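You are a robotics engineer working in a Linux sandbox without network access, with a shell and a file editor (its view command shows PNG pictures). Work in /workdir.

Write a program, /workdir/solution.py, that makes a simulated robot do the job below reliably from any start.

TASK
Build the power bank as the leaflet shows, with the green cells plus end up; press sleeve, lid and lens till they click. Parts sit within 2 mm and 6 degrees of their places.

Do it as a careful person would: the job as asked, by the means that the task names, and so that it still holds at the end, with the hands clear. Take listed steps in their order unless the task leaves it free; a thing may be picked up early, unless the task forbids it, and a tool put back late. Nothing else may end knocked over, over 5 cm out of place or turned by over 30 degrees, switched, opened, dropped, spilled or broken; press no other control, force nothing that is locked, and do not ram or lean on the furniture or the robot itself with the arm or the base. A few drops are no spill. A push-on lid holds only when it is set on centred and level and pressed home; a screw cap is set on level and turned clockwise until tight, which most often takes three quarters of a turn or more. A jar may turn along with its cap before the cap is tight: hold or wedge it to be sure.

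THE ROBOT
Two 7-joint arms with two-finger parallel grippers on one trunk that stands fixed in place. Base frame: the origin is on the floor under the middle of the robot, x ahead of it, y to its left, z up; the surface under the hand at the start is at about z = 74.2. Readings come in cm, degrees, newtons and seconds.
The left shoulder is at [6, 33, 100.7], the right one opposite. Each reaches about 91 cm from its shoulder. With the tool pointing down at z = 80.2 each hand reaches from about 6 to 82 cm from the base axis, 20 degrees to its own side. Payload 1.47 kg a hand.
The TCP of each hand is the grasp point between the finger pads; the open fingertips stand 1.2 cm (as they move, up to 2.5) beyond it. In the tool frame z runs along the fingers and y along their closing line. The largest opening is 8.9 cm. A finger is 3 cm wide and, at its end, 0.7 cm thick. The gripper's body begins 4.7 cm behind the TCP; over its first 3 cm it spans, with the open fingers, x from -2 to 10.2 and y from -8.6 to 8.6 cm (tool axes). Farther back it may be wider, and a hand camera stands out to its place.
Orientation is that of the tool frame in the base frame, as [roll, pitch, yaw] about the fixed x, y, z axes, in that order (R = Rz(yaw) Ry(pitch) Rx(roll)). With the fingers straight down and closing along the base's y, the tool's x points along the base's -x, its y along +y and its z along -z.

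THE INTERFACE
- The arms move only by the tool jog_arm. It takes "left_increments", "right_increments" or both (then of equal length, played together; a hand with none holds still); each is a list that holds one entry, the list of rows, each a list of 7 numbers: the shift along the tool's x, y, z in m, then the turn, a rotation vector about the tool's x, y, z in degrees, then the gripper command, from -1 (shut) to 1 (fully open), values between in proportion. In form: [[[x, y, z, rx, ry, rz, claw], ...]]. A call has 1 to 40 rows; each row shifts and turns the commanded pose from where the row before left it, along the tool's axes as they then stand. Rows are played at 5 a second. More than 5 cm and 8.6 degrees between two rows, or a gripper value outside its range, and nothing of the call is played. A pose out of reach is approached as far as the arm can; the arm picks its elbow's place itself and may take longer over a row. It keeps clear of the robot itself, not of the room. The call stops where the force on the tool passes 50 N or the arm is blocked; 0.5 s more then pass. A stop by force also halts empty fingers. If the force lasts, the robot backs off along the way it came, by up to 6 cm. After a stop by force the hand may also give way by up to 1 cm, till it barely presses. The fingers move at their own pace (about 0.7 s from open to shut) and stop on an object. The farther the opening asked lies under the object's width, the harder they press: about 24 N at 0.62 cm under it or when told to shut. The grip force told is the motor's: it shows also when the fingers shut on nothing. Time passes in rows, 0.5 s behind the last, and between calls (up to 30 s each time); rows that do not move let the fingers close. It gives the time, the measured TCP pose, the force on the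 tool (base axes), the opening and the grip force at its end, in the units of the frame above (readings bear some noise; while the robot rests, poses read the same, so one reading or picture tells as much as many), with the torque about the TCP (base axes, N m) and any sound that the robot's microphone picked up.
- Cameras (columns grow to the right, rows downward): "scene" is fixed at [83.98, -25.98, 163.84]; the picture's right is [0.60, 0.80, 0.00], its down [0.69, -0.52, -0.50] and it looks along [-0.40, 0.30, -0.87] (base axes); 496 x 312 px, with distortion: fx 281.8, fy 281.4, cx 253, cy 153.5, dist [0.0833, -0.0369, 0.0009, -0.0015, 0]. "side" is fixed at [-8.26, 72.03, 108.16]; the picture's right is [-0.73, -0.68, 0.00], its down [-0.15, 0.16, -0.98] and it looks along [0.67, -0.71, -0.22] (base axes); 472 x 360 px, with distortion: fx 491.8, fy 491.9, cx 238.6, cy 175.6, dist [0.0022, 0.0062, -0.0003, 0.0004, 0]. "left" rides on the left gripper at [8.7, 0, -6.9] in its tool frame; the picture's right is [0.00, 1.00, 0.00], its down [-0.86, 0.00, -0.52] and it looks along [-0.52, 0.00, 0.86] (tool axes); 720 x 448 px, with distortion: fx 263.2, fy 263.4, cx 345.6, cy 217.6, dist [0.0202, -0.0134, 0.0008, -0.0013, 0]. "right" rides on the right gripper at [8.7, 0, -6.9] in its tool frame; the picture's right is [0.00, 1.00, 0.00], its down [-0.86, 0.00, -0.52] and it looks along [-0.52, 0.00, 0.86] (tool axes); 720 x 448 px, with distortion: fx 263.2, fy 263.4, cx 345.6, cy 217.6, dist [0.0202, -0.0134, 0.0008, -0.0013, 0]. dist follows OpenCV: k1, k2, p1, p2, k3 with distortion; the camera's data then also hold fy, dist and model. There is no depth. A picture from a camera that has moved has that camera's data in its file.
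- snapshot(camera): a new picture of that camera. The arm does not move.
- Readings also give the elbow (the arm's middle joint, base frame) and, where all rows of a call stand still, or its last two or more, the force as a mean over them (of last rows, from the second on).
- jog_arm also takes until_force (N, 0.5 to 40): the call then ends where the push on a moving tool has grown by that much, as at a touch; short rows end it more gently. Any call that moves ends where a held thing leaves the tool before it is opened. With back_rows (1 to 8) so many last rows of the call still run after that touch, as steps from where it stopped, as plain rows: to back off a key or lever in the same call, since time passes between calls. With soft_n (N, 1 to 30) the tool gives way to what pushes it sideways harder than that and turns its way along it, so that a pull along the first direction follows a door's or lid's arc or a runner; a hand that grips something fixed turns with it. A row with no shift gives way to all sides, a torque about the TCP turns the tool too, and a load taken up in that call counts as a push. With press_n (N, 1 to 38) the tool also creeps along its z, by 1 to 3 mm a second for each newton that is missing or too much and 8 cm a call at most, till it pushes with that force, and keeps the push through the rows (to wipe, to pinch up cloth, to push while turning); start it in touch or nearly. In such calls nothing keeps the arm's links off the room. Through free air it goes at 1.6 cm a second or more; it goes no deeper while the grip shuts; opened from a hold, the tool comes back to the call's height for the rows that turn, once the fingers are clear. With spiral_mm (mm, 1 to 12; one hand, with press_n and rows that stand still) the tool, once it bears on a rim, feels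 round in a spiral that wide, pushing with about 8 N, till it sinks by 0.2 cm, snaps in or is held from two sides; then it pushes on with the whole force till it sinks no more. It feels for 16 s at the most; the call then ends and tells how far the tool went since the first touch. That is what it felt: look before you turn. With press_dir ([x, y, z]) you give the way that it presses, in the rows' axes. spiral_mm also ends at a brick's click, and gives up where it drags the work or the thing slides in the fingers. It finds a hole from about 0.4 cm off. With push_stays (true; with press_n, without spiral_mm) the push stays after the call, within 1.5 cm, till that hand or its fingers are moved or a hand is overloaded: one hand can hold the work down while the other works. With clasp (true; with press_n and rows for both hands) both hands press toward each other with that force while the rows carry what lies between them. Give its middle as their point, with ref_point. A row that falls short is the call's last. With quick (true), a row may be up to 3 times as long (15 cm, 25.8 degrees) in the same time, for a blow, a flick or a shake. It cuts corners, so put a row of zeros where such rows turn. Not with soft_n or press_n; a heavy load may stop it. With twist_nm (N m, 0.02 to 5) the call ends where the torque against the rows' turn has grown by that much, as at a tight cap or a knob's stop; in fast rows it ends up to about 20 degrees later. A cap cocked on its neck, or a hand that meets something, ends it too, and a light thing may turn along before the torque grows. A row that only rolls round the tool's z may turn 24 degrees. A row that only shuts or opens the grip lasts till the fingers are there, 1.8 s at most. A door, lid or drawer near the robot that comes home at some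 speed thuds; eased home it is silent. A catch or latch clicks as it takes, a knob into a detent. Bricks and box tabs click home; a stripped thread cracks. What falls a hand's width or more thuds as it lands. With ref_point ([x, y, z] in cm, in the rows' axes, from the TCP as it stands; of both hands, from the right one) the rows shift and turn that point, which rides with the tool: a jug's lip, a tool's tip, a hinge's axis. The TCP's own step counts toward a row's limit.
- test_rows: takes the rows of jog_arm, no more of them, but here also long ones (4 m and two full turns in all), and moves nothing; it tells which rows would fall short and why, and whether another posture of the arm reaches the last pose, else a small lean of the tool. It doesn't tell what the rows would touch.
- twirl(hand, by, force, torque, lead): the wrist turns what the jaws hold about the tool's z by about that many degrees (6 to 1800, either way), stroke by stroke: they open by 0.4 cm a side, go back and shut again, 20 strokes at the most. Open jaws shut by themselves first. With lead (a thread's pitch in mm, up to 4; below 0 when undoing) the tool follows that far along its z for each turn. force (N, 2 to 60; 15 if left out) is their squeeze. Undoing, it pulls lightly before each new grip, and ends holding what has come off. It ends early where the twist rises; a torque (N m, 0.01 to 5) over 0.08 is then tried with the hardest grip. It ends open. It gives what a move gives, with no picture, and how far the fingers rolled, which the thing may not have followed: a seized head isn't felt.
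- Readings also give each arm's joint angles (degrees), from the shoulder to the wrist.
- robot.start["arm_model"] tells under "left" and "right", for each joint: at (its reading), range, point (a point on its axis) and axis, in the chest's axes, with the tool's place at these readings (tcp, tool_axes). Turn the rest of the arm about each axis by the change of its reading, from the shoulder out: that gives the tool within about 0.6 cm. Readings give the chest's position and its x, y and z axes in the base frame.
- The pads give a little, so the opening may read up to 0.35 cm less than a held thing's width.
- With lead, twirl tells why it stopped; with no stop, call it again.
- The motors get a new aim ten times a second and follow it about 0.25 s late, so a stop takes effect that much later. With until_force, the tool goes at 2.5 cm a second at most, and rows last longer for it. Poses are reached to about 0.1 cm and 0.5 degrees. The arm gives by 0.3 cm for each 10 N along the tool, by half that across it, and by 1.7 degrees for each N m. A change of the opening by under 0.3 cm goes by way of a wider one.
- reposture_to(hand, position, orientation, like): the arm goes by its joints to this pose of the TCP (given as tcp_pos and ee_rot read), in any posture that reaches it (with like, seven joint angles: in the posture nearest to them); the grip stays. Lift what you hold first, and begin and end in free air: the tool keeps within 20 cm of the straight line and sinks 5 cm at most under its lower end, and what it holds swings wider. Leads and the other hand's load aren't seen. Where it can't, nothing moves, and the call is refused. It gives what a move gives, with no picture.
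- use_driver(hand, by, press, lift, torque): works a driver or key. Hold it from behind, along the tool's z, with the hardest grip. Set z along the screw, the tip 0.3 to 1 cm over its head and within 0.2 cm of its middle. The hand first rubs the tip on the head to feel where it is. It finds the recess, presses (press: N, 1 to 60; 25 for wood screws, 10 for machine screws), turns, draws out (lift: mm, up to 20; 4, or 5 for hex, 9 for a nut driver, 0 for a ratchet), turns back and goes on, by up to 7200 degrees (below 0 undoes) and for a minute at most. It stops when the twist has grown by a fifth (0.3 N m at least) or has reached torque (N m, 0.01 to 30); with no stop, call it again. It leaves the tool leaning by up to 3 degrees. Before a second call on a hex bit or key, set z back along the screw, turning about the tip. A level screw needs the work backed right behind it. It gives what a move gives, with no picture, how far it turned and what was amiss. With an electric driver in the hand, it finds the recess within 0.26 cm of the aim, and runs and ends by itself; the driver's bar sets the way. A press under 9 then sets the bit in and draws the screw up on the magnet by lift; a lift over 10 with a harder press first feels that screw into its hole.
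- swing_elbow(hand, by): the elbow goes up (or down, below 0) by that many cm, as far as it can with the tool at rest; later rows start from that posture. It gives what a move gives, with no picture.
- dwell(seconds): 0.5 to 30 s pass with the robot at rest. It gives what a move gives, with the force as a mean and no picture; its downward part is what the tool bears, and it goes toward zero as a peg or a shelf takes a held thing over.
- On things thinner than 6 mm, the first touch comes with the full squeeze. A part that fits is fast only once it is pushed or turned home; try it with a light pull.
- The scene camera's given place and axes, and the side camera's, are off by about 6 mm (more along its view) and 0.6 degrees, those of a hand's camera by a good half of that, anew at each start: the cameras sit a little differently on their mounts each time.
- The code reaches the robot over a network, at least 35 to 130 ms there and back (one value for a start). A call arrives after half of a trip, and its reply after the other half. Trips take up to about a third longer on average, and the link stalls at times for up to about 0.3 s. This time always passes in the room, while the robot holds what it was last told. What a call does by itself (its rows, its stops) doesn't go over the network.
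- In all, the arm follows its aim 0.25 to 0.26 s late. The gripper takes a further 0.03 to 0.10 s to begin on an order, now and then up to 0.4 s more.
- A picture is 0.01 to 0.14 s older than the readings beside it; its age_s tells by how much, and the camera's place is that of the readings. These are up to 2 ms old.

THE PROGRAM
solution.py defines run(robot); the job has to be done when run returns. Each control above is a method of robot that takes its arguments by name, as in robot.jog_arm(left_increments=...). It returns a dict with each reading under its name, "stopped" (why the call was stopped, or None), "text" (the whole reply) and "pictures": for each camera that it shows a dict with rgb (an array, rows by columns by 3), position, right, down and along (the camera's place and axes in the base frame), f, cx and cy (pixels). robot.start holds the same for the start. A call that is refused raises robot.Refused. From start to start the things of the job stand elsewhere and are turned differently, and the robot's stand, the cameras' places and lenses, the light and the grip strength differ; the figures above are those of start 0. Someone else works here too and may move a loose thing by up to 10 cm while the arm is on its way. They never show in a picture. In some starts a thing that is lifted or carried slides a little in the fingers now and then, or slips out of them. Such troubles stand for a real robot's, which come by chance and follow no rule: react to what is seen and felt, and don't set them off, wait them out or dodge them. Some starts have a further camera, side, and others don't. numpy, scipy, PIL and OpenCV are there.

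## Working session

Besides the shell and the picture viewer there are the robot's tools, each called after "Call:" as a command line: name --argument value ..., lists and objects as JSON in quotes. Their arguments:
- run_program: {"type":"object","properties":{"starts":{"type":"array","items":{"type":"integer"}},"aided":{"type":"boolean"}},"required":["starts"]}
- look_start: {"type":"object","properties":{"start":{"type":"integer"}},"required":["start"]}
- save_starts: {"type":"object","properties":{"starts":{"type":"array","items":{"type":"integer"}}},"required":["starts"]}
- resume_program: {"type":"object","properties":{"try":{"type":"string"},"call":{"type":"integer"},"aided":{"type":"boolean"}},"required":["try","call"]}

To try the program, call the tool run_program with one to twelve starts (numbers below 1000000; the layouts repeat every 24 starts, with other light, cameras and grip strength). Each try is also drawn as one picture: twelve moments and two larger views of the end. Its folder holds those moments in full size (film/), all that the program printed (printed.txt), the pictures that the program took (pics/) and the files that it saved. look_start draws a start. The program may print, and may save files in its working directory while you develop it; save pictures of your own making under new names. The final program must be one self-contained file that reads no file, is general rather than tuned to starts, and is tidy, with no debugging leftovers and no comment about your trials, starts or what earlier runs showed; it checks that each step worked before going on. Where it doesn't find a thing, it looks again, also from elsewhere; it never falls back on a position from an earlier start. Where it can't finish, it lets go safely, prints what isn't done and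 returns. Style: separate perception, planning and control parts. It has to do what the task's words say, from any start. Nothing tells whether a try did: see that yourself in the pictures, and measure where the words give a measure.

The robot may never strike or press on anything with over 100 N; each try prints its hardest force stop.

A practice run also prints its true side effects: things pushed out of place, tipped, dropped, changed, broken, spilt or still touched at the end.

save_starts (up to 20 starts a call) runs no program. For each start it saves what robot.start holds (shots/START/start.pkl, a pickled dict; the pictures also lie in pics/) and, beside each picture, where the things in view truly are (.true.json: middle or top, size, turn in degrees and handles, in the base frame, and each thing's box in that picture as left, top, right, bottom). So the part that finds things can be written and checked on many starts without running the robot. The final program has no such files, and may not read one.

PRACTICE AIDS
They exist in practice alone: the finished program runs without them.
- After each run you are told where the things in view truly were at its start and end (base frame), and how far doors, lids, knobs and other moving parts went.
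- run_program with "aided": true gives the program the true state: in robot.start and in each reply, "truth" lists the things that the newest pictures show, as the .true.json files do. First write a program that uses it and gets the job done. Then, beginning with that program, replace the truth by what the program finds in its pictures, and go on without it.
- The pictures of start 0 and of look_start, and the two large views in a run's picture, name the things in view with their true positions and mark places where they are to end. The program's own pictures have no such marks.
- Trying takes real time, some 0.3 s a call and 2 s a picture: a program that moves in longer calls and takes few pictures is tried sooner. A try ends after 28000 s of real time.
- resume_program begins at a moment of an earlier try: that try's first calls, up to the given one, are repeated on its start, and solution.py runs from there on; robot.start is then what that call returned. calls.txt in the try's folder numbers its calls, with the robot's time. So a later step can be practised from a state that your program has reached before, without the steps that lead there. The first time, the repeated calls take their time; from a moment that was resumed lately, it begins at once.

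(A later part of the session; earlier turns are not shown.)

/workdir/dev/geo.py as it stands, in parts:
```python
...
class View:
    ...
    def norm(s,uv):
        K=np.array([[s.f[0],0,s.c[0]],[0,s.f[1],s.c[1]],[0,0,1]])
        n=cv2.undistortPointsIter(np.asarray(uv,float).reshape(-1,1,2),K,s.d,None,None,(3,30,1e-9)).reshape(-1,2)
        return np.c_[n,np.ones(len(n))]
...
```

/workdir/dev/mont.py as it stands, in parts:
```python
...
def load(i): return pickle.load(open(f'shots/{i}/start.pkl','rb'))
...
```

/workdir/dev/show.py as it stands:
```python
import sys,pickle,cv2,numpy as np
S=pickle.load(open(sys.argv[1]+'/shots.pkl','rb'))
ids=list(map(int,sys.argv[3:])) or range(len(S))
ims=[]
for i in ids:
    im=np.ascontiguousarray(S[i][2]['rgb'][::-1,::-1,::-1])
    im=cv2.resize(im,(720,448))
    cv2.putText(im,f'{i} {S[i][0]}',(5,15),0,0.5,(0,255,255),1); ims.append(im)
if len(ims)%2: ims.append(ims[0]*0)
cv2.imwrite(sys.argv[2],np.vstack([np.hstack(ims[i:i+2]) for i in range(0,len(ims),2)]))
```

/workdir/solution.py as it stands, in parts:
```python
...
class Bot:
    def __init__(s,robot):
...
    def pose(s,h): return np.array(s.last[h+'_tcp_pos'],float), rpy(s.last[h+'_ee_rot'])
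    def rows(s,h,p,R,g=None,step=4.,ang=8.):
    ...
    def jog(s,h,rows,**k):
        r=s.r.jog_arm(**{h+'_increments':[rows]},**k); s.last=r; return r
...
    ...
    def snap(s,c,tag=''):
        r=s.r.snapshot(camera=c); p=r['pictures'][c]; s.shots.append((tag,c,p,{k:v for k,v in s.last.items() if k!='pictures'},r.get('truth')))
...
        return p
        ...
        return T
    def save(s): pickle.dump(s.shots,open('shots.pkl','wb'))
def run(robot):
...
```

View /workdir/dev/m.png

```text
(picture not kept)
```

```bash
cd /workdir; cat > dev/lib1.py <<'E'
import numpy as np, cv2, pickle, time
from scipy.spatial.transform import Rotation as Rot
np.set_printoptions(precision=2,suppress=True)
def rpy(r): return Rot.from_euler('xyz',r,degrees=True).as_matrix()
def rz(a): return Rot.from_euler('z',a,degrees=True).as_matrix()
def ry(a): return Rot.from_euler('y',a,degrees=True).as_matrix()
def rx(a): return Rot.from_euler('x',a,degrees=True).as_matrix()
DOWN=np.diag([-1.,1,-1])
def down(yaw=0,pitch=0,roll=0): return rz(yaw)@ry(-pitch)@rx(roll)@DOWN
CAM=np.array([8.7,0,-6.9]); ALONG=np.array([-0.517,0,0.856])
def tip(w): return 1.2+np.sqrt(5.5**2-(w/2-0.885)**2)-4.204
def claw(w): return float(np.clip(w/4.45-1,-1,1))
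def wrap(a): return (a+180)%360-180
class Bot:
    def __init__(s,robot):
        s.r=robot; s.last=robot.start; s.shots=[]
        s.g={h:(-1. if s.last[h+'_grip_force']>5 else claw(s.last[h+'_gripper_width'])) for h in ('left','right')}
        s.cmd={h:s.pose(h) for h in s.g}
    def pose(s,h): return np.array(s.last[h+'_tcp_pos'],float), rpy(s.last[h+'_ee_rot'])
    def rows(s,h,p,R,g=None,step=4.,ang=8.):
        p0,R0=s.cmd[h]
        if g is not None: s.g[h]=g
        rv=Rot.from_matrix(R0.T@R).as_rotvec(degrees=True)
        n=max(1,int(np.ceil(max(np.linalg.norm(p-p0)/step,np.linalg.norm(rv)/ang))))
        out=[];Rc=R0
        for i in range(n):
            out.append([*map(float,Rc.T@(p-p0)/n/100),*map(float,rv/n),s.g[h]])
            Rc=Rc@Rot.from_rotvec(rv/n,degrees=True).as_matrix()
        return out
    def jog(s,h,rows,**k):
        r=s.r.jog_arm(**{h+'_increments':[rows]},**k); s.last=r; return r
    def rep(s,h,tag=''):
        r=s.last; q,Q=s.pose(h)
        extra=[l for l in r['text'].split('\n') if not l.startswith(('left_','right_','chest','clock','truth')) and 'joints allow' not in l]
        print(tag,h[0],q,r[h+'_ee_rot'],'F',r[h+'_force'],'M',r[h+'_moment'],'w',r[h+'_gripper_width'],r[h+'_grip_force'],'t',r['clock'],extra)
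    def move(s,h,p,R=None,g=None,step=4.,tag=None,**k):
        p=np.array(p,float)
        if R is None: R=s.cmd[h][1]
        rows=s.rows(h,p,R,g,step)
        for i in range(0,len(rows),40):
            r=s.jog(h,rows[i:i+40],**k)
            if r['stopped']: break
        q,Q=s.pose(h)
        off=np.linalg.norm(q-p)>0.5 or np.linalg.norm(Rot.from_matrix(Q@R.T).as_rotvec(degrees=True))>2
        s.cmd[h]=(q,Q) if (r['stopped'] or off) else (p,R)
        if tag or off or r['stopped']: s.rep(h,(tag or 'OFF')+str(p))
        return r
    def yaw(s,h):
        R=s.cmd[h][1]; y=np.degrees(np.arctan2(-R[0,1],R[1,1])); return s.fold(h,y)
    def fold(s,h,y): return (y+20)%360-20 if h=='left' else -((-y+20)%360-20)
    def fly(s,h,xy,yaw,z,pitch=0,safe=94,g=None,roll=0):
        p=s.cmd[h][0]
        if p[2]<safe-0.5: s.move(h,[*p[:2],safe])
        y0=s.yaw(h); y1=s.fold(h,yaw); n=int(abs(y1-y0)//120)+1; p=s.cmd[h][0]
        for i in range(1,n+1):
            s.move(h,p+(np.array([*xy,max(safe,z)])-p)*i/n,down(y0+(y1-y0)*i/n,pitch,roll),g=g)
        if z<safe: s.move(h,[*xy,z],step=3)
    def rel(s,h,d,**k): return s.move(h,s.cmd[h][0]+d,**k)
    def grip(s,h,g,tag='grip'):
        s.g[h]=g; s.jog(h,[[0,0,0,0,0,0,g]]*2); s.rep(h,tag)
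    def snap(s,c,tag=''):
        r=s.r.snapshot(camera=c); p=r['pictures'][c]; s.shots.append((tag,c,p,{k:v for k,v in s.last.items() if k!='pictures'},r.get('truth')))
        s.truth=r.get('truth'); s.save()
        return p
    def find(s,name,cam='scene'):
        s.snap(cam,name); T=[t for t in s.truth if name in t['name']]
        return T
    def save(s): pickle.dump(s.shots,open('shots.pkl','wb'))
E
cat dev/lib1.py > solution.py; cat >> solution.py <<'E'
def run(robot):
    b=Bot(robot)
    T={}
    for t in robot.start['truth']: T.setdefault(t['name'],[]).append(t)
    b.move('right',[35,-25,104])
    f=T['power bank foot'][0]; c=f['centre']
    h='left'
    b.fly(h,c[:2],f['yaw'],84,g=claw(6.5))
    b.move(h,[*c[:2],78.4]); b.grip(h,-1); b.snap(h,'foot held')
    b.fly(h,[47,6],90,82); b.move(h,[47,6,77.5],until_force=3,tag='set'); b.grip(h,claw(6.5))
    b.rel(h,[0,0,8])
    f=b.find('foot',h)[0]; print(f)
    F=np.array(f['centre']);Y=f['yaw']
    cells=sorted(T['green cell'],key=lambda t:-t['centre'][1])
    holes=[(2.2,1.1),(0,1.1),(-2.2,1.1),(2.2,-1.1),(0,-1.1),(-2.2,-1.1)]
    for i,(t,ho) in enumerate(zip(cells,holes)):
        c=t['centre']
        if c[1]<0 and h=='left':
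            b.fly('left',[35,35],0,100); h='right'
        b.fly(h,c[:2],0 if h=='left' else 0,85,g=claw(3.2))
        b.move(h,[*c[:2],81.5]); b.grip(h,-1)
        H=F+rz(Y)@[*ho,0]
        b.fly(h,H[:2],Y-90,86); b.snap(h,'cell over')
        b.move(h,[*H[:2],82 if i else 80],until_force=3,tag='ins')
        b.snap(h,'cell in')
        b.grip(h,claw(2.6))
        b.rel(h,[0,0,6]); print([ (t['centre'],t['tilt']) for t in b.find('',h) if np.linalg.norm(np.array(t['centre'][:2])-F[:2])<4])
E
```

```text
(no output)
```

Call:
run_program --starts '[0]' --aided true

```text
start 0: the program ran to its end; ended at 113 s after 98 calls; force stops 0; side effects: none; picture: runs/007_start0/film.png
truly, at the start (base frame, cm): power bank foot middle [38.9, 12.3, 76.0], turned 82.0 degrees; green cell middle [60.4, 30.2, 77.4], turned -48.0 degrees; green cell middle [38.8, 28.2, 77.4], turned 45.0 degrees; green cell middle [40.8, -4.2, 77.4], turned -129.0 degrees; green cell middle [58.9, 26.4, 77.4], turned 90.0 degrees; green cell middle [66.0, 18.5, 77.4], turned -149.0 degrees; green cell middle [56.7, -14.2, 77.4], turned -176.0 degrees; yellow contact cap middle [61.3, 9.6, 74.9], turned 73.0 degrees; green charger board middle [53.4, -21.6, 74.8], turned -118.0 degrees; blue sleeve middle [37.0, -12.4, 78.0], turned -7.0 degrees; white top lid middle [65.4, -19.3, 74.7], turned -100.0 degrees; orange torch lens middle [51.3, -4.2, 74.9], turned -53.0 degrees; rusty cell middle [49.1, 18.1, 77.9], turned -90.0 degrees; rusty cell middle [53.9, 22.9, 77.9], turned -90.0 degrees; cell rack middle [51.5, 20.5, 75.3], turned -90.0 degrees; cross screwdriver middle [49.5, 40.0, 75.5], turned 0.0 degrees
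truly, at the end (base frame, cm): power bank foot middle [47.0, 6.0, 76.0], turned 89.0 degrees; green cell middle [46.0, 8.2, 78.2], turned -46.0 degrees; green cell middle [45.9, 6.0, 78.2], turned 44.0 degrees; green cell middle [48.1, 5.9, 78.2], turned -144.0 degrees; green cell middle [64.4, 20.9, 75.1], turned -27.0 degrees; green cell middle [48.2, 8.1, 78.2], turned -151.0 degrees; green cell middle [48.1, 3.8, 78.2], turned -172.0 degrees; yellow contact cap middle [61.3, 9.6, 74.9], turned 73.0 degrees; green charger board middle [53.4, -21.6, 74.8], turned -118.0 degrees; blue sleeve middle [37.0, -12.4, 78.0], turned -7.0 degrees; white top lid middle [65.4, -19.3, 74.7], turned -100.0 degrees; orange torch lens middle [51.3, -4.2, 74.9], turned -53.0 degrees; rusty cell middle [49.1, 18.1, 77.9], turned -90.0 degrees; cell rack middle [51.5, 20.5, 75.3], turned -90.0 degrees; rusty cell middle [54.0, 22.9, 77.9], turned -93.0 degrees; cross screwdriver middle [49.5, 40.0, 75.5], turned 0.0 degrees
.7, -0.4, 1.3] M [0.01, 0.01, 0.0] w 0.0 19.2 t 62.6 ['stops so far: 1', "stopped in row 1 (left hand): the force on the tool changed by as much as was asked; the commanded pose now lies on the row's line, as far along as the tool got"]
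grip l [45.97  3.77 83.3 ] [179.9, 0.3, 179.2] F [0.7, -3.1, 1.4] M [0.06, -0.01, 0.02] w 2.6 0.1 t 64.0 ['stops so far: 1']
[([47.0, 5.9, 76.0], 0), ([46.0, 8.1, 78.2], 0), ([45.9, 5.9, 78.2], 0)]
grip l [66.01 18.49 81.48] [-179.9, -0.3, 179.9] F [0.1, 0.8, -0.3] M [-0.01, 0.01, -0.02] w 1.8 23.9 t 72.3 ['stops so far: 1']
ins[48.14  8.18 82.  ] l [48.18  8.18 84.86] [-179.8, -0.3, 178.7] F [0.1, 0.4, -1.1] M [-0.05, 0.0, -0.01] w 1.8 23.9 t 78.4 ['stops so far: 1', "stopped in row 1 (left hand): the force on the tool changed by as much as was asked; the commanded pose now lies on the row's line, as far along as the tool got"]
grip l [48.19  8.18 84.86] [-179.8, -0.3, 178.7] F [-0.8, -0.3, -0.1] M [0.01, 0.01, -0.02] w 2.6 0.2 t 80.0 ['stops so far: 1']
[([47.1, 6.0, 76.0], 0), ([46.1, 8.2, 78.2], 0), ([46.0, 6.0, 78.2], 0), ([48.3, 8.1, 78.2], 0)]
grip r [40.8  -4.08 81.61] [179.9, 0.1, -179.9] F [-0.2, 0.6, 0.9] M [0.01, 0.01, 0.05] w 1.81 23.7 t 90.8 ['stops so far: 1']
ins[48.1   5.98 82.  ] r [48.19  5.95 83.93] [179.7, 0.0, 179.1] F [-0.5, 0.0, 0.4] M [0.0, -0.06, -0.02] w 1.81 23.8 t 96.8 ['stops so far: 1', "stopped in row 1 (right hand): the force on the tool changed by as much as was asked; the commanded pose now lies on the row's line, as far along as the tool got"]
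grip r [48.12  5.97 83.99] [179.6, 0.0, 179.1] F [0.1, 1.6, 2.0] M [0.03, 0.01, -0.01] w 2.6 0.9 t 98.0 ['stops so far: 1']
[([47.1, 6.0, 76.0], 0), ([46.0, 8.2, 78.2], 0), ([46.0, 6.0, 78.2], 0), ([48.2, 6.0, 78.2], 0), ([48.2, 8.1, 78.2], 0)]
grip r [ 56.62 -14.22  81.51] [-179.8, -0.2, -179.9] F [0.0, 0.3, 1.3] M [0.0, 0.01, 0.02] w 1.81 24.8 t 105.2 ['stops so far: 1']
ins[48.06  3.78 82.  ] r [47.88  3.81 84.91] [-179.7, 0.2, 179.0] F [0.1, -0.4, -0.2] M [-0.01, -0.03, 0.0] w 1.81 23.8 t 110.8 ['stops so far: 1', "stopped in row 1 (right hand): the force on the tool changed by as much as was asked; the commanded pose now lies on the row's line, as far along as the tool got"]
grip r [47.87  3.8  84.91] [-179.7, 0.2, 179.0] F [-0.3, -0.1, 0.2] M [-0.02, -0.02, 0.0] w 2.59 0.0 t 112.2 ['stops so far: 1']
[([47.0, 6.0, 76.0], 0), ([46.0, 8.2, 78.2], 0), ([45.9, 6.0, 78.2], 0), ([48.1, 5.9, 78.2], 0), ([48.2, 8.1, 78.2], 0), ([48.1, 3.8, 78.2], 0)]
```

```bash
cd /workdir; cut -c1-200 runs/007_start0/printed.txt | head -22; python3 dev/show.py runs/007_start0 dev/m.png 0 2 3 5 8 12
```

```text
OFF[ 35. -25. 104.] r [ 39.3  -21.66 107.01] [-179.7, -0.1, -179.8] F [-0.9, 0.6, -0.2] M [0.0, -0.04, 0.02] w 8.86 0.0 t 1.9 ['the right forearm leant on something, up to 42 N', 'stops so far: 1', 's
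grip l [38.89 12.26 78.48] [-179.9, 0.0, -98.2] F [0.1, 0.4, 0.3] M [-0.02, -0.02, -0.02] w 4.8 23.6 t 8.7 ['stops so far: 1']
set[47.   6.  77.5] l [47.    5.99 78.46] [-179.8, -0.1, -90.4] F [-0.3, -0.3, 0.7] M [0.06, -0.02, 0.0] w 4.8 23.4 t 15.4 ['stops so far: 1', "stopped in row 2 (left hand): the force on the tool chan
grip l [46.96  5.91 78.45] [-179.8, -0.1, -90.4] F [0.2, -0.3, 1.3] M [-0.04, -0.02, 0.02] w 6.54 0.0 t 16.6 ['stops so far: 1']
{'name': 'power bank foot', 'centre': [47.0, 6.0, 76.0], 'size': [7.6, 5.4, 3.6], 'yaw': 89.0, 'tilt': 0, 'foot_top_z': [74.2, 77.8]}
grip l [60.23 30.14 81.49] [179.9, 0.0, -179.7] F [-0.5, -0.2, 0.4] M [-0.04, -0.02, -0.02] w 1.77 23.5 t 25.1 ['stops so far: 1']
ins[45.94  8.22 80.  ] l [45.91  8.1  84.91] [179.9, -0.1, 179.2] F [0.3, -0.3, -0.3] M [-0.01, 0.01, 0.01] w 1.77 23.8 t 31.1 ['stops so far: 1', "stopped in row 1 (left hand): the force on the tool 
grip l [45.91  8.08 84.93] [179.9, 0.0, 179.2] F [-0.3, -0.5, 0.4] M [0.02, -0.01, 0.0] w 2.56 0.2 t 32.4 ['stops so far: 1']
[([47.1, 6.0, 76.0], 0), ([46.1, 8.2, 78.2], 0)]
grip l [38.76 28.19 81.45] [179.9, -0.2, -179.9] F [0.2, 0.5, 0.5] M [-0.02, -0.02, 0.01] w 1.76 23.9 t 39.1 ['stops so far: 1']
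ins[45.9   6.02 82.  ] l [45.84  5.96 83.91] [-179.9, 0.0, 178.8] F [0.8, -0.2, 1.0] M [0.0, -0.05, 0.01] w 1.76 24.1 t 46.8 ['stops so far: 1', "stopped in row 1 (left hand): the force on the tool ch
grip l [45.85  5.95 83.94] [180.0, 0.0, 178.8] F [-0.6, 0.9, 1.6] M [0.01, 0.0, 0.01] w 2.56 0.1 t 48.8 ['stops so far: 1']
[([47.1, 5.9, 76.0], 0), ([46.1, 8.2, 78.2], 0), ([45.9, 5.9, 78.2], 0)]
grip l [58.75 26.44 81.35] [-179.8, -0.1, -179.9] F [0.5, 0.0, 0.1] M [0.0, 0.02, 0.01] w 0.0 19.8 t 55.9 ['stops so far: 1']
ins[45.86  3.82 82.  ] l [45.86  3.85 83.09] [179.8, 0.1, 179.3] F [0.7, -0.4, 1.3] M [0.01, 0.01, 0.0] w 0.0 19.2 t 62.6 ['stops so far: 1', "stopped in row 1 (left hand): the force on the tool chang
grip l [45.97  3.77 83.3 ] [179.9, 0.3, 179.2] F [0.7, -3.1, 1.4] M [0.06, -0.01, 0.02] w 2.6 0.1 t 64.0 ['stops so far: 1']
[([47.0, 5.9, 76.0], 0), ([46.0, 8.1, 78.2], 0), ([45.9, 5.9, 78.2], 0)]
grip l [66.01 18.49 81.48] [-179.9, -0.3, 179.9] F [0.1, 0.8, -0.3] M [-0.01, 0.01, -0.02] w 1.8 23.9 t 72.3 ['stops so far: 1']
ins[48.14  8.18 82.  ] l [48.18  8.18 84.86] [-179.8, -0.3, 178.7] F [0.1, 0.4, -1.1] M [-0.05, 0.0, -0.01] w 1.8 23.9 t 78.4 ['stops so far: 1', "stopped in row 1 (left hand): the force on the tool c
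grip l [48.19  8.18 84.86] [-179.8, -0.3, 178.7] F [-0.8, -0.3, -0.1] M [0.01, 0.01, -0.02] w 2.6 0.2 t 80.0 ['stops so far: 1']
[([47.1, 6.0, 76.0], 0), ([46.1, 8.2, 78.2], 0), ([46.0, 6.0, 78.2], 0), ([48.3, 8.1, 78.2], 0)]
grip r [40.8  -4.08 81.61] [179.9, 0.1, -179.9] F [-0.2, 0.6, 0.9] M [0.01, 0.01, 0.05] w 1.81 23.7 t 90.8 ['stops so far: 1']
```

View /workdir/dev/m.png

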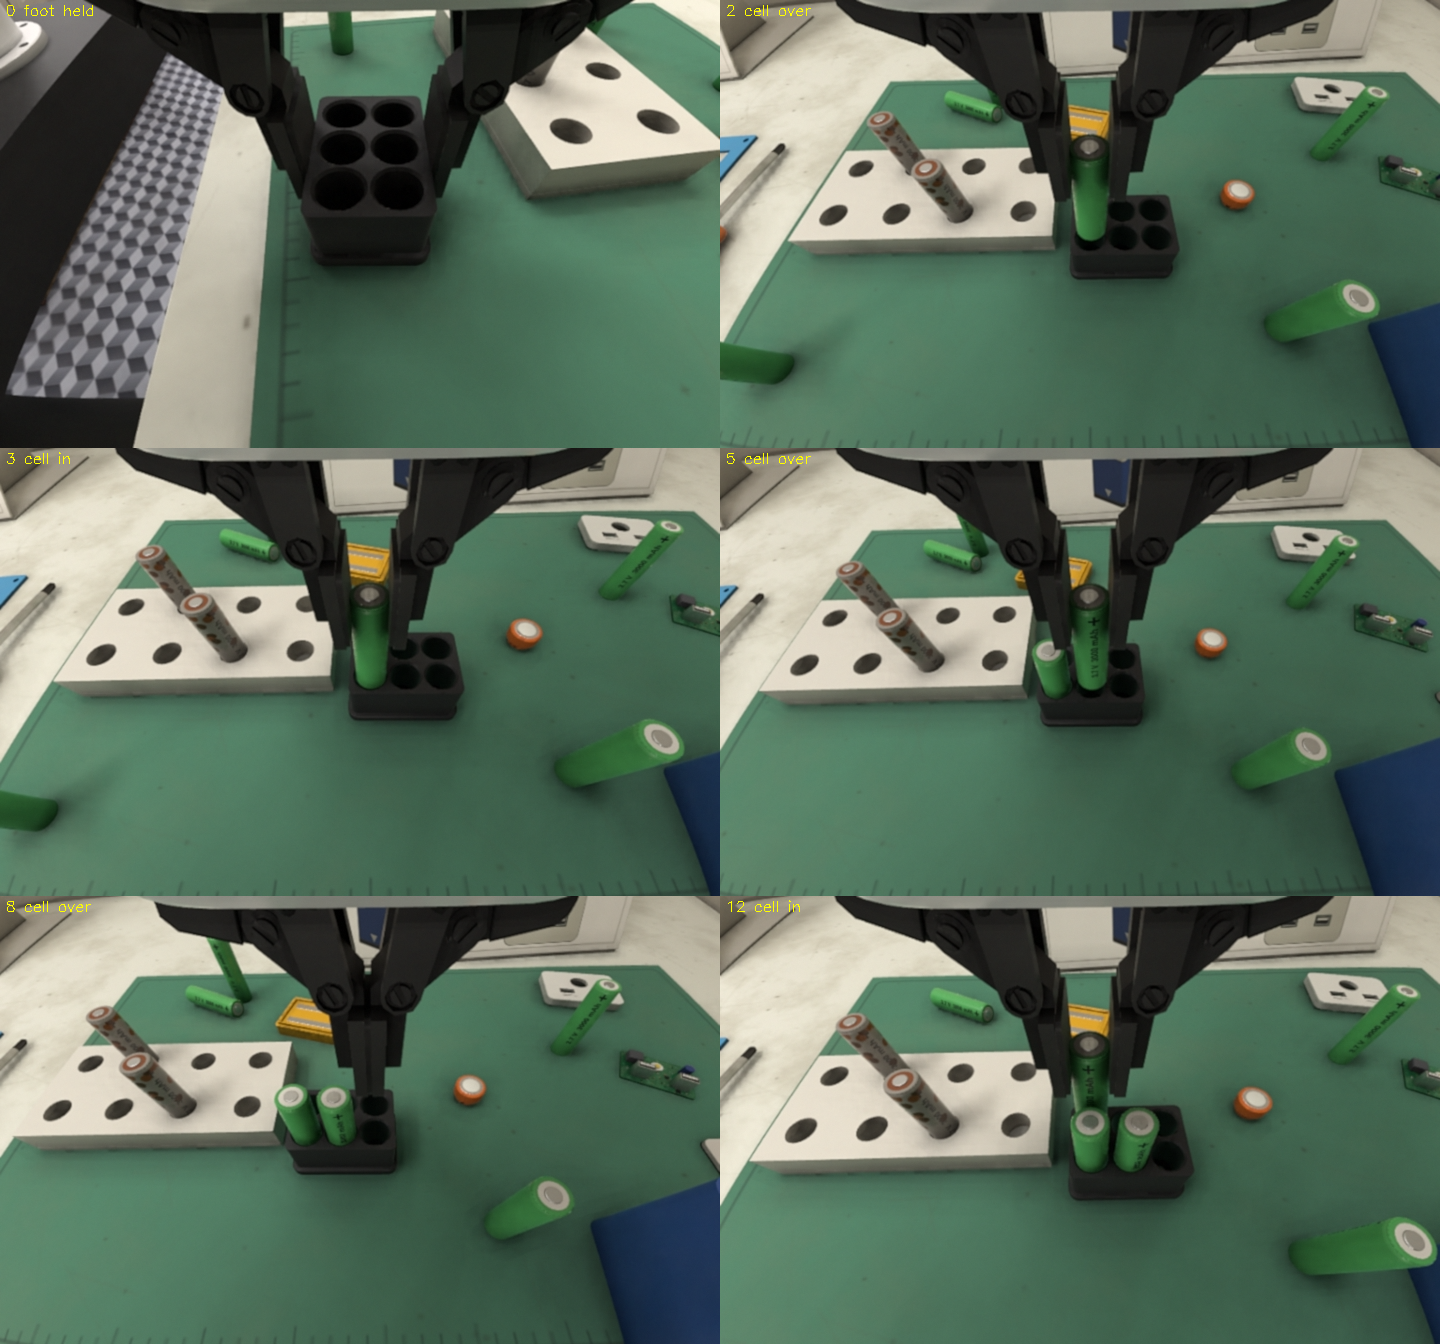

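```bash
cd /workdir; cat dev/lib1.py > solution.py; cat >> solution.py <<'E'
def run(robot):
    b=Bot(robot)
    T={}
    for t in robot.start['truth']: T.setdefault(t['name'],[]).append(t)
    f=T['power bank foot'][0]; c=f['centre']
    h='left'
    b.fly(h,c[:2],f['yaw'],84,g=claw(6.5))
    b.move(h,[*c[:2],78.4]); b.grip(h,-1)
    b.fly(h,[47,4],90,82); b.move(h,[47,4,77.5],until_force=3,tag='set'); b.grip(h,claw(6.5))
    b.rel(h,[0,0,8])
    f=b.find('foot',h)[0]; print(f)
    F=np.array(f['centre']);Y=f['yaw']
    cells=sorted(T['green cell'],key=lambda t:-t['centre'][1])
    holes=[(2.2,1.1),(0,1.1),(-2.2,1.1),(2.2,-1.1),(0,-1.1),(-2.2,-1.1)]
    for i,(t,ho) in enumerate(zip(cells,holes)):
        c=t['centre']
        if c[1]<0 and h=='left':
            b.fly('left',[35,35],0,100); h='right'
        b.fly(h,c[:2],70 if i==0 else 0,85,g=claw(3.0))
        b.move(h,[*c[:2],81.9]); b.grip(h,-1)
        H=F+rz(Y)@[*ho,0]
        b.fly(h,H[:2],Y-90,86.5)
        b.move(h,[*H[:2],84.2],until_force=8,tag='ins')
        b.grip(h,claw(2.6))
        b.rel(h,[0,0,6])
    print([ (t['centre'],t['tilt']) for t in b.find('',h) if np.linalg.norm(np.array(t['centre'][:2])-F[:2])<4])
E
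```

```text
(no output)
```

Call:
run_program --starts '[0]' --aided true

```text
start 0: the program ran to its end; ended at 111 s after 79 calls; force stops 0; side effects: none; picture: runs/008_start0/film.png
truly, at the start (base frame, cm): power bank foot middle [38.9, 12.3, 76.0], turned 82.0 degrees; green cell middle [60.4, 30.2, 77.4], turned -48.0 degrees; green cell middle [38.8, 28.2, 77.4], turned 45.0 degrees; green cell middle [40.8, -4.2, 77.4], turned -129.0 degrees; green cell middle [58.9, 26.4, 77.4], turned 90.0 degrees; green cell middle [66.0, 18.5, 77.4], turned -149.0 degrees; green cell middle [56.7, -14.2, 77.4], turned -176.0 degrees; yellow contact cap middle [61.3, 9.6, 74.9], turned 73.0 degrees; green charger board middle [53.4, -21.6, 74.8], turned -118.0 degrees; blue sleeve middle [37.0, -12.4, 78.0], turned -7.0 degrees; white top lid middle [65.4, -19.3, 74.7], turned -100.0 degrees; orange torch lens middle [51.3, -4.2, 74.9], turned -53.0 degrees; rusty cell middle [49.1, 18.1, 77.9], turned -90.0 degrees; rusty cell middle [53.9, 22.9, 77.9], turned -90.0 degrees; cell rack middle [51.5, 20.5, 75.3], turned -90.0 degrees; cross screwdriver middle [49.5, 40.0, 75.5], turned 0.0 degrees
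truly, at the end (base frame, cm): power bank foot middle [46.8, 3.9, 76.0], turned 92.0 degrees; green cell middle [45.7, 6.1, 78.2], turned -116.0 degrees; green cell middle [45.8, 3.9, 78.2], turned 46.0 degrees; green cell middle [47.9, 4.0, 78.2], turned -133.0 degrees; green cell middle [45.8, 1.7, 78.2], turned 90.0 degrees; green cell middle [47.8, 6.1, 78.2], turned -165.0 degrees; green cell middle [48.0, 1.8, 78.2], turned -169.0 degrees; yellow contact cap middle [61.3, 9.6, 74.9], turned 73.0 degrees; green charger board middle [53.4, -21.6, 74.8], turned -118.0 degrees; blue sleeve middle [37.0, -12.4, 78.0], turned -7.0 degrees; white top lid middle [65.4, -19.3, 74.7], turned -100.0 degrees; orange torch lens middle [51.3, -4.2, 74.9], turned -53.0 degrees; rusty cell middle [49.1, 18.1, 77.9], turned -90.0 degrees; cell rack middle [51.5, 20.5, 75.3], turned -90.0 degrees; rusty cell middle [53.9, 22.9, 77.9], turned -90.0 degrees; cross screwdriver middle [49.5, 40.0, 75.5], turned 0.0 degrees
 [47.1, 3.9, 76.0], 'size': [7.6, 5.4, 3.6], 'yaw': 90.0, 'tilt': 0, 'foot_top_z': [74.2, 77.8]}
grip l [60.35 30.26 81.86] [-179.9, 0.1, -110.2] F [0.3, 0.6, 0.4] M [0.01, 0.01, 0.01] w 1.8 24.0 t 24.0 []
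ins[46.   6.1 84.2] l [45.81  6.2  84.01] [180.0, 0.1, 179.6] F [0.2, -0.2, 0.5] M [0.01, 0.0, 0.05] w 1.8 23.8 t 30.7 []
grip l [45.8   6.2  84.01] [180.0, 0.1, 179.6] F [0.1, -0.5, 0.0] M [0.04, 0.01, -0.02] w 2.59 0.1 t 31.8 []
grip l [38.82 28.29 81.84] [180.0, 0.1, 179.7] F [0.1, 0.3, 0.4] M [0.01, 0.02, 0.02] w 1.77 24.3 t 39.7 []
ins[46.   3.9 84.2] l [45.87  3.9  84.16] [-180.0, 0.1, 179.7] F [0.0, 0.3, -1.2] M [0.01, 0.0, -0.01] w 1.77 23.6 t 47.4 []
grip l [45.86  3.9  84.14] [-180.0, 0.1, 179.7] F [-0.3, 0.0, 0.0] M [0.01, 0.01, 0.0] w 2.55 0.0 t 48.6 []
grip l [58.82 26.36 81.8 ] [-179.9, 0.0, 179.7] F [-0.4, -0.7, 0.5] M [-0.05, 0.03, 0.0] w 1.82 23.4 t 57.0 []
ins[46.   1.7 84.2] l [45.86  1.68 84.06] [-180.0, 0.0, 179.7] F [0.0, -0.2, -0.3] M [-0.01, 0.05, 0.02] w 1.82 23.8 t 63.1 []
grip l [45.86  1.71 84.04] [-179.9, 0.0, 179.7] F [-0.1, 0.5, 0.2] M [-0.03, 0.0, -0.03] w 2.6 0.1 t 64.2 []
grip l [65.91 18.49 81.8 ] [-179.9, 0.0, 179.7] F [0.3, -0.1, 0.3] M [0.01, 0.0, -0.01] w 1.79 24.2 t 71.4 []
ins[48.2  6.1 84.2] l [48.11  6.05 85.14] [180.0, 0.0, 179.7] F [-0.1, 0.7, -0.9] M [-0.01, 0.04, 0.02] w 1.79 23.8 t 77.4 ["stopped in row 1 (left hand): the force on the tool changed by as much as was asked; the commanded pose now lies on the row's line, as far along as the tool got"]
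grip l [48.14  6.06 85.27] [180.0, 0.0, 179.7] F [0.0, 0.2, -0.3] M [0.0, -0.02, -0.01] w 2.61 0.0 t 78.8 []
grip r [40.76 -4.15 81.82] [-180.0, -0.3, -179.9] F [-0.3, 0.7, 0.3] M [0.01, 0.04, 0.0] w 1.78 24.0 t 88.0 []
ins[48.2  3.9 84.2] r [48.15  3.9  84.23] [179.8, -0.1, -179.9] F [-0.7, 1.4, 0.1] M [0.01, 0.08, 0.01] w 1.78 24.1 t 93.2 []
grip r [48.15  3.87 84.21] [-180.0, 0.1, -180.0] F [-0.5, -0.9, 0.0] M [0.03, 0.02, 0.01] w 2.56 0.0 t 94.6 []
grip r [ 56.71 -14.13  81.81] [179.9, 0.1, 179.9] F [-0.1, 0.6, 1.2] M [-0.01, -0.04, 0.01] w 1.79 23.7 t 101.8 []
ins[48.2  1.7 84.2] r [48.17  1.79 84.19] [179.8, -0.1, 179.9] F [-1.3, 1.5, 0.1] M [0.05, 0.09, 0.0] w 1.79 23.5 t 108.3 []
grip r [48.24  1.73 84.2 ] [179.8, -0.1, 179.9] F [-0.5, -0.1, 0.0] M [0.02, 0.02, 0.02] w 2.59 0.1 t 109.5 []
[([46.8, 3.9, 76.0], 0), ([45.7, 6.1, 78.2], 0), ([45.8, 3.9, 78.2], 0), ([47.9, 4.0, 78.2], 0), ([45.8, 1.7, 78.2], 0), ([47.8, 6.1, 78.2], 0), ([48.0, 1.8, 78.2], 0)]
```

```bash
cd /workdir; python3 - <<'E'
s=open('dev/lib1.py').read()
s=s.replace("""        s.cmd[h]=(q,Q) if (r['stopped'] or off) else (p,R)
""","""        s.cmd[h]=(q,Q) if (r['stopped'] or off) else (p,R)
        if r['stopped'] and "on the row's line" in r['stopped']:
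            d=(p-p0)/np.linalg.norm(p-p0); s.cmd[h]=(p0+d*((q-p0)@d),R)
""").replace("        rows=s.rows(h,p,R,g,step)\n","        p0=s.cmd[h][0]; rows=s.rows(h,p,R,g,step)\n")
open('dev/lib1.py','w').write(s)
E
cat dev/lib1.py > solution.py; cat >> solution.py <<'E'
def show(b,tag):
    b.fly('right',[48,-6],0,98)
    b.move('right',[48,-3,98],down(0,0,80),tag='show')
    b.fly('left',[48,22],0,100)
    b.move('left',[48,20,98],down(0,0,-80),tag='eye'); b.snap('left',tag)
    b.move('left',[54,10,98],down(0,0,-80)); b.snap('left',tag)
    b.move('left',[48,24,100],down(0,0,0))
    b.move('right',[48,-6,98],down(0,0,0))
def run(robot):
    b=Bot(robot)
    h='right'
    b.fly(h,[61.3,9.6],73,84,g=claw(6.2))
    b.move(h,[61.3,9.6,74.35+tip(4.8)]); b.grip(h,-1); b.snap(h,'cap held')
    show(b,'cap')
    F=np.array([46.8,3.9]);Y=92
    b.fly(h,F,Y,85.5); b.snap(h,'cap over')
    b.move(h,[*F,82],until_force=6,tag='cap',step=1); b.snap(h,'cap on')
    b.grip(h,claw(6.2)); b.rel(h,[0,0,5]); print(b.find('cap',h),b.find('foot',h))
E
```

```text
(no output)
```

Call:
resume_program --try "008_start0" --call 79 --aided true

```text
start 0: the program ran to its end; ended at 166 s after 31 calls; force stops 0; side effects: none; picture: runs/009_start0/film.png
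truly, at the start (base frame, cm): power bank foot middle [38.9, 12.3, 76.0], turned 82.0 degrees; green cell middle [60.4, 30.2, 77.4], turned -48.0 degrees; green cell middle [38.8, 28.2, 77.4], turned 45.0 degrees; green cell middle [40.8, -4.2, 77.4], turned -129.0 degrees; green cell middle [58.9, 26.4, 77.4], turned 90.0 degrees; green cell middle [66.0, 18.5, 77.4], turned -149.0 degrees; green cell middle [56.7, -14.2, 77.4], turned -176.0 degrees; yellow contact cap middle [61.3, 9.6, 74.9], turned 73.0 degrees; green charger board middle [53.4, -21.6, 74.8], turned -118.0 degrees; blue sleeve middle [37.0, -12.4, 78.0], turned -7.0 degrees; white top lid middle [65.4, -19.3, 74.7], turned -100.0 degrees; orange torch lens middle [51.3, -4.2, 74.9], turned -53.0 degrees; rusty cell middle [49.1, 18.1, 77.9], turned -90.0 degrees; rusty cell middle [53.9, 22.9, 77.9], turned -90.0 degrees; cell rack middle [51.5, 20.5, 75.3], turned -90.0 degrees; cross screwdriver middle [49.5, 40.0, 75.5], turned 0.0 degrees
truly, at the end (base frame, cm): power bank foot middle [46.8, 3.9, 76.0], turned 92.0 degrees; green cell middle [45.7, 6.1, 78.2], turned -115.0 degrees; green cell middle [45.8, 3.9, 78.2], turned 46.0 degrees; green cell middle [47.9, 4.0, 78.2], turned -133.0 degrees; green cell middle [45.8, 1.7, 78.2], turned 90.0 degrees; green cell middle [47.8, 6.1, 78.2], turned -165.0 degrees; green cell middle [48.0, 1.8, 78.2], turned -169.0 degrees; yellow contact cap middle [46.8, 3.9, 81.4], turned 92.0 degrees; green charger board middle [53.4, -21.6, 74.8], turned -118.0 degrees; blue sleeve middle [37.0, -12.4, 78.0], turned -7.0 degrees; white top lid middle [65.4, -19.3, 74.7], turned -100.0 degrees; orange torch lens middle [51.3, -4.2, 74.9], turned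 -53.0 degrees; rusty cell middle [49.1, 18.1, 77.9], turned -90.0 degrees; cell rack middle [51.5, 20.5, 75.3], turned -90.0 degrees; rusty cell middle [53.9, 22.9, 77.9], turned -90.0 degrees; cross screwdriver middle [49.5, 40.0, 75.5], turned 0.0 degrees
grip r [61.23  9.53 76.72] [-179.9, -0.1, -106.9] F [0.8, 0.1, 0.0] M [0.01, 0.01, 0.02] w 4.81 24.2 t 124.5 []
show[48. -3. 98.] r [47.95 -4.89 98.18] [161.0, 0.2, 179.9] F [-0.6, -0.8, -0.4] M [0.03, 0.01, 0.02] w 4.81 23.3 t 139.5 ['the right forearm leant on something, up to 54 N', 'hardest press of base, trunk or arm so far: 36 N', 'stops so far: 1', 'stopped in row 5 (right hand): the arm was blocked (forearm on something outside); the commanded pose is now the measured one']
eye[48. 20. 98.] l [47.99 19.92 97.97] [-100.2, 0.2, 179.8] F [-0.3, 0.0, -0.8] M [0.0, -0.02, -0.04] w 2.59 0.1 t 145.3 ['hardest press of base, trunk or arm so far: 36 N', 'stops so far: 1']
cap[46.8  3.9 82. ] r [46.81  3.9  83.21] [-179.9, 0.0, -87.7] F [-0.5, -0.7, 0.5] M [0.0, -0.02, 0.03] w 4.81 23.4 t 163.2 ['hardest press of base, trunk or arm so far: 36 N', 'stops so far: 1', "stopped in row 4 (right hand): the force on the tool changed by as much as was asked; the commanded pose now lies on the row's line, as far along as the tool got"]
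grip r [46.81  3.89 83.21] [-179.9, 0.0, -87.7] F [-0.4, 0.3, -0.4] M [-0.03, 0.02, 0.04] w 6.21 0.0 t 164.5 ['hardest press of base, trunk or arm so far: 36 N', 'stops so far: 1']
[{'name': 'yellow contact cap', 'centre': [46.8, 3.9, 81.4], 'size': [7.0, 4.8, 1.4], 'yaw': 92.0, 'tilt': 0, 'foot_top_z': [80.7, 82.0]}] [{'name': 'power bank foot', 'centre': [46.8, 3.9, 76.0], 'size': [7.6, 5.4, 3.6], 'yaw': 92.0, 'tilt': 0, 'foot_top_z': [74.2, 77.8]}]
```

```bash
cd /workdir; python3 dev/show.py runs/009_start0 dev/m.png; python3 - <<'E'
import pickle
S=pickle.load(open('/workdir/runs/009_start0/shots.pkl','rb'))
for s in S: print(s[0],s[3]['right_joint angles'],s[3]['right_elbow'])
E
```

```text
cap held [60.7, 72.0, -52.0, 53.7, 51.3, 73.2, 126.2] [23.75, -10.03, 106.83]
cap [-55.4, 41.3, 97.7, 117.4, -31.6, 58.4, -125.8] [20.88, -45.6, 123.21]
cap [-55.5, 41.3, 97.7, 117.5, -31.6, 58.4, -125.8] [20.95, -45.35, 123.25]
cap over [13.3, 25.8, 32.5, 106.7, -17.3, 52.3, 141.5] [21.56, -26.35, 124.91]
cap on [14.3, 28.0, 31.1, 107.4, -18.6, 49.6, 142.3] [22.57, -25.94, 124.54]
cap [13.4, 23.1, 32.6, 105.3, -14.9, 55.8, 140.0] [20.35, -26.65, 125.78]
foot [13.4, 23.1, 32.6, 105.3, -14.9, 55.8, 140.0] [20.35, -26.65, 125.78]
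```

View /workdir/dev/m.png

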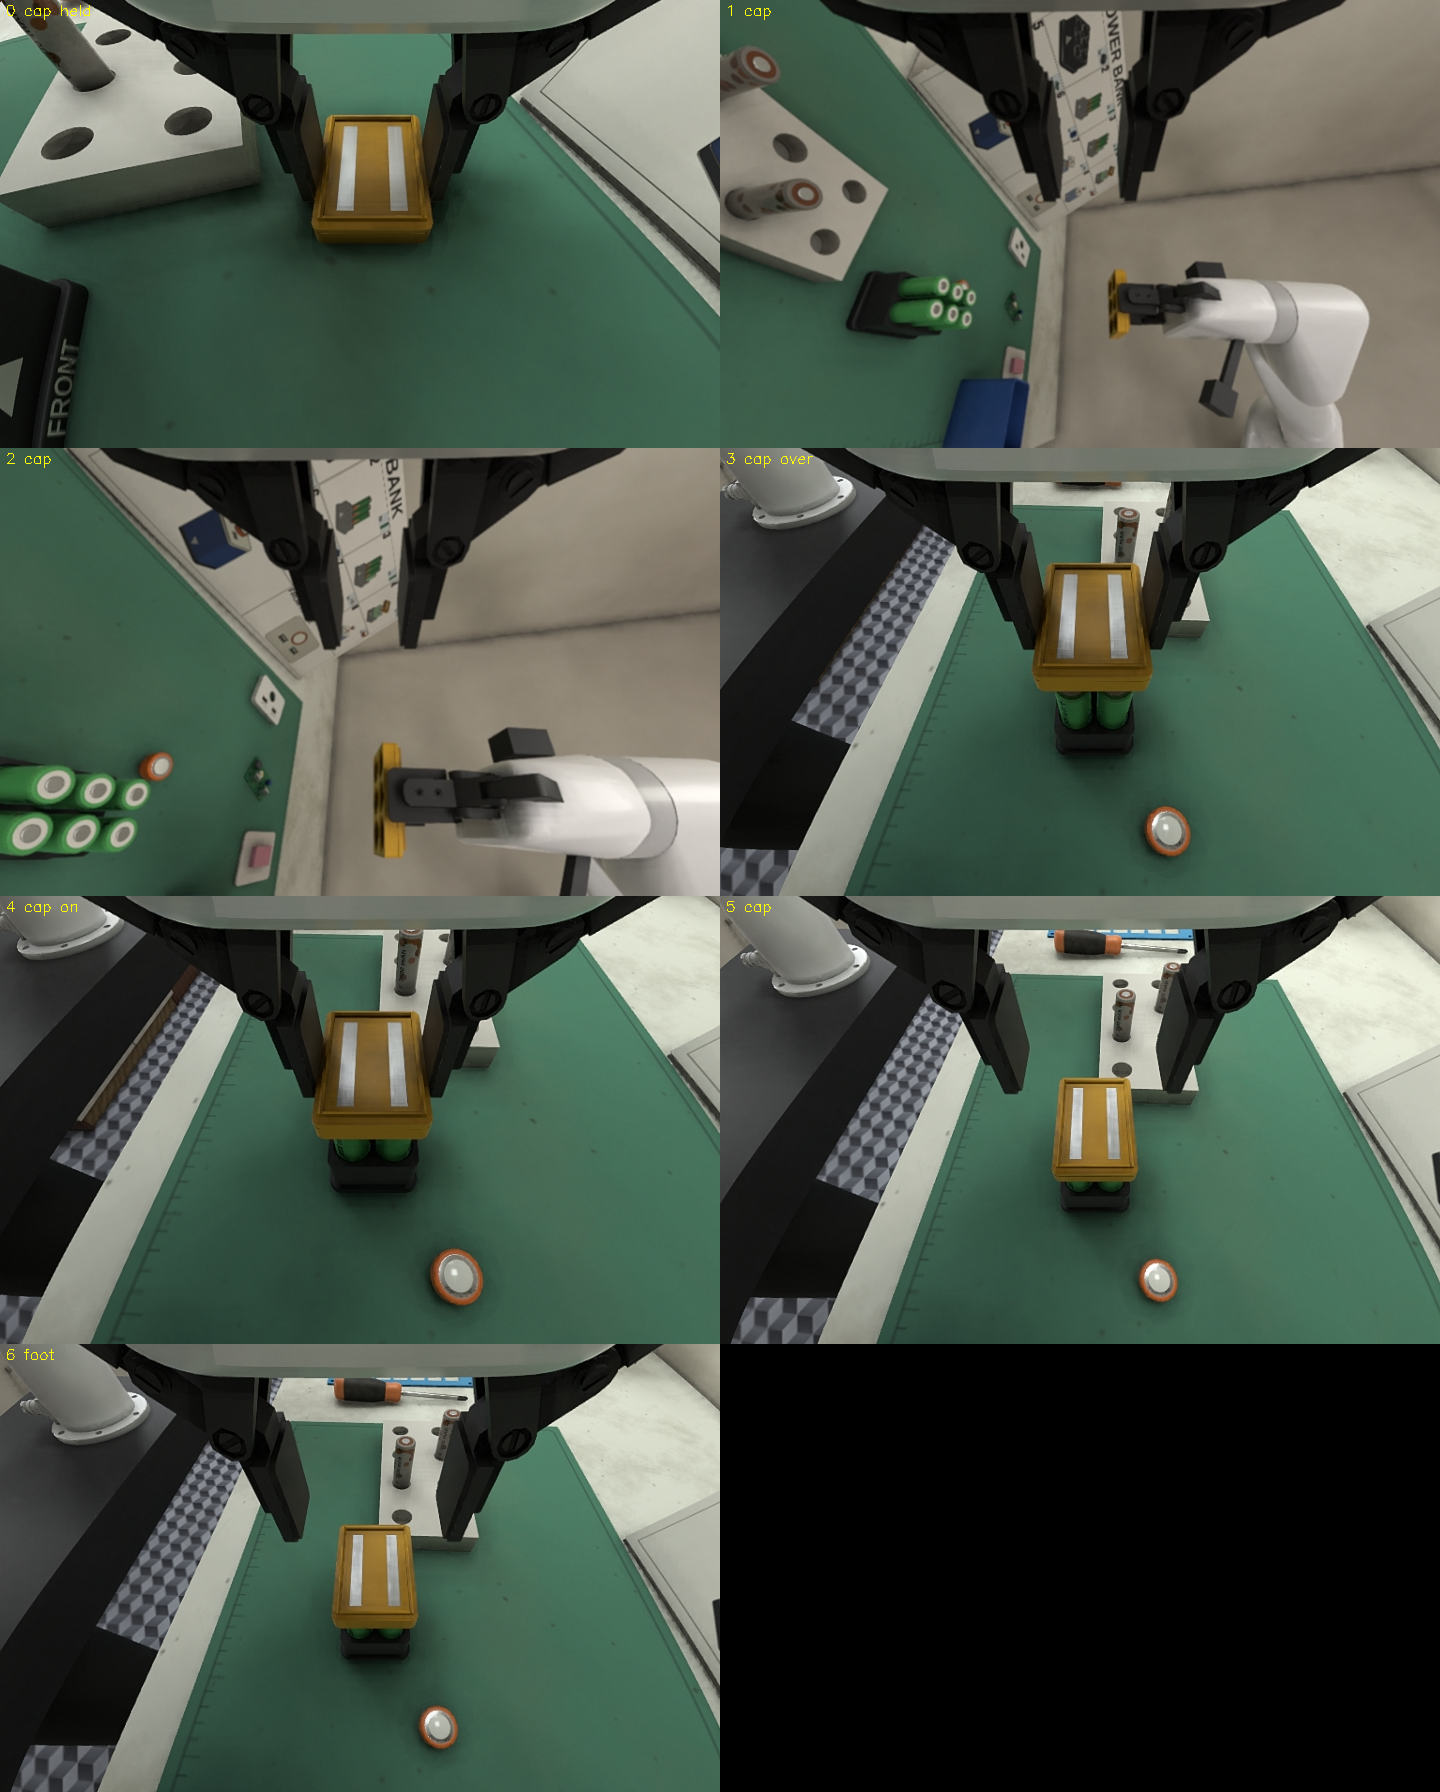

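```bash
cd /workdir; cat dev/lib1.py > solution.py; cat >> solution.py <<'E'
def run(robot):
    b=Bot(robot)
    h='right'
    b.move('left',[47,26,86],down(0,0,-45),tag='eye',g=1)
    c=np.array([53.4,-21.6,0])+rz(-118)@[0,-1.1,0]
    b.fly(h,c[:2],-118,80,g=claw(1.6))
    b.move(h,[*c[:2],74.65+tip(0.7)],until_force=4,tag='down'); b.grip(h,-1); b.snap(h,'board held')
    f=b.find('foot','left')[0]; F=np.array(f['centre']);Y=f['yaw']
    G=F+rz(Y)@[0,-1.1,0]
    b.fly(h,G[:2],Y,86); b.snap(h,'board over'); b.snap('left','board over')
    b.move(h,[*G[:2],83.5],until_force=4,tag='board',step=1); b.snap(h,'board on')
    b.grip(h,claw(1.4)); b.rel(h,[0,0,5]); print(b.find('board',h))
    c=[37,-12.4]
    b.fly(h,c,-7-180,86,g=claw(7))
    b.move(h,[*c,81.2]); b.grip(h,-1); b.snap(h,'sleeve held')
    f=b.find('foot','left')[0]; F=np.array(f['centre']);Y=f['yaw']
    b.fly(h,F[:2],Y-180,90.5); b.snap(h,'sleeve over'); b.snap('left','sleeve over')
    b.move(h,[*F[:2],81],until_force=8,tag='sleeve',step=1); b.snap('left','sleeve on')
    print([t for t in b.truth if t['name'] in('blue sleeve','power bank foot')])
    b.move(h,[*F[:2],80],until_force=30,tag='sleeve',step=.2); b.snap('left','sleeve pressed')
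    print([t for t in b.truth if t['name'] in('blue sleeve','power bank foot')])
E
```

```text
(no output)
```

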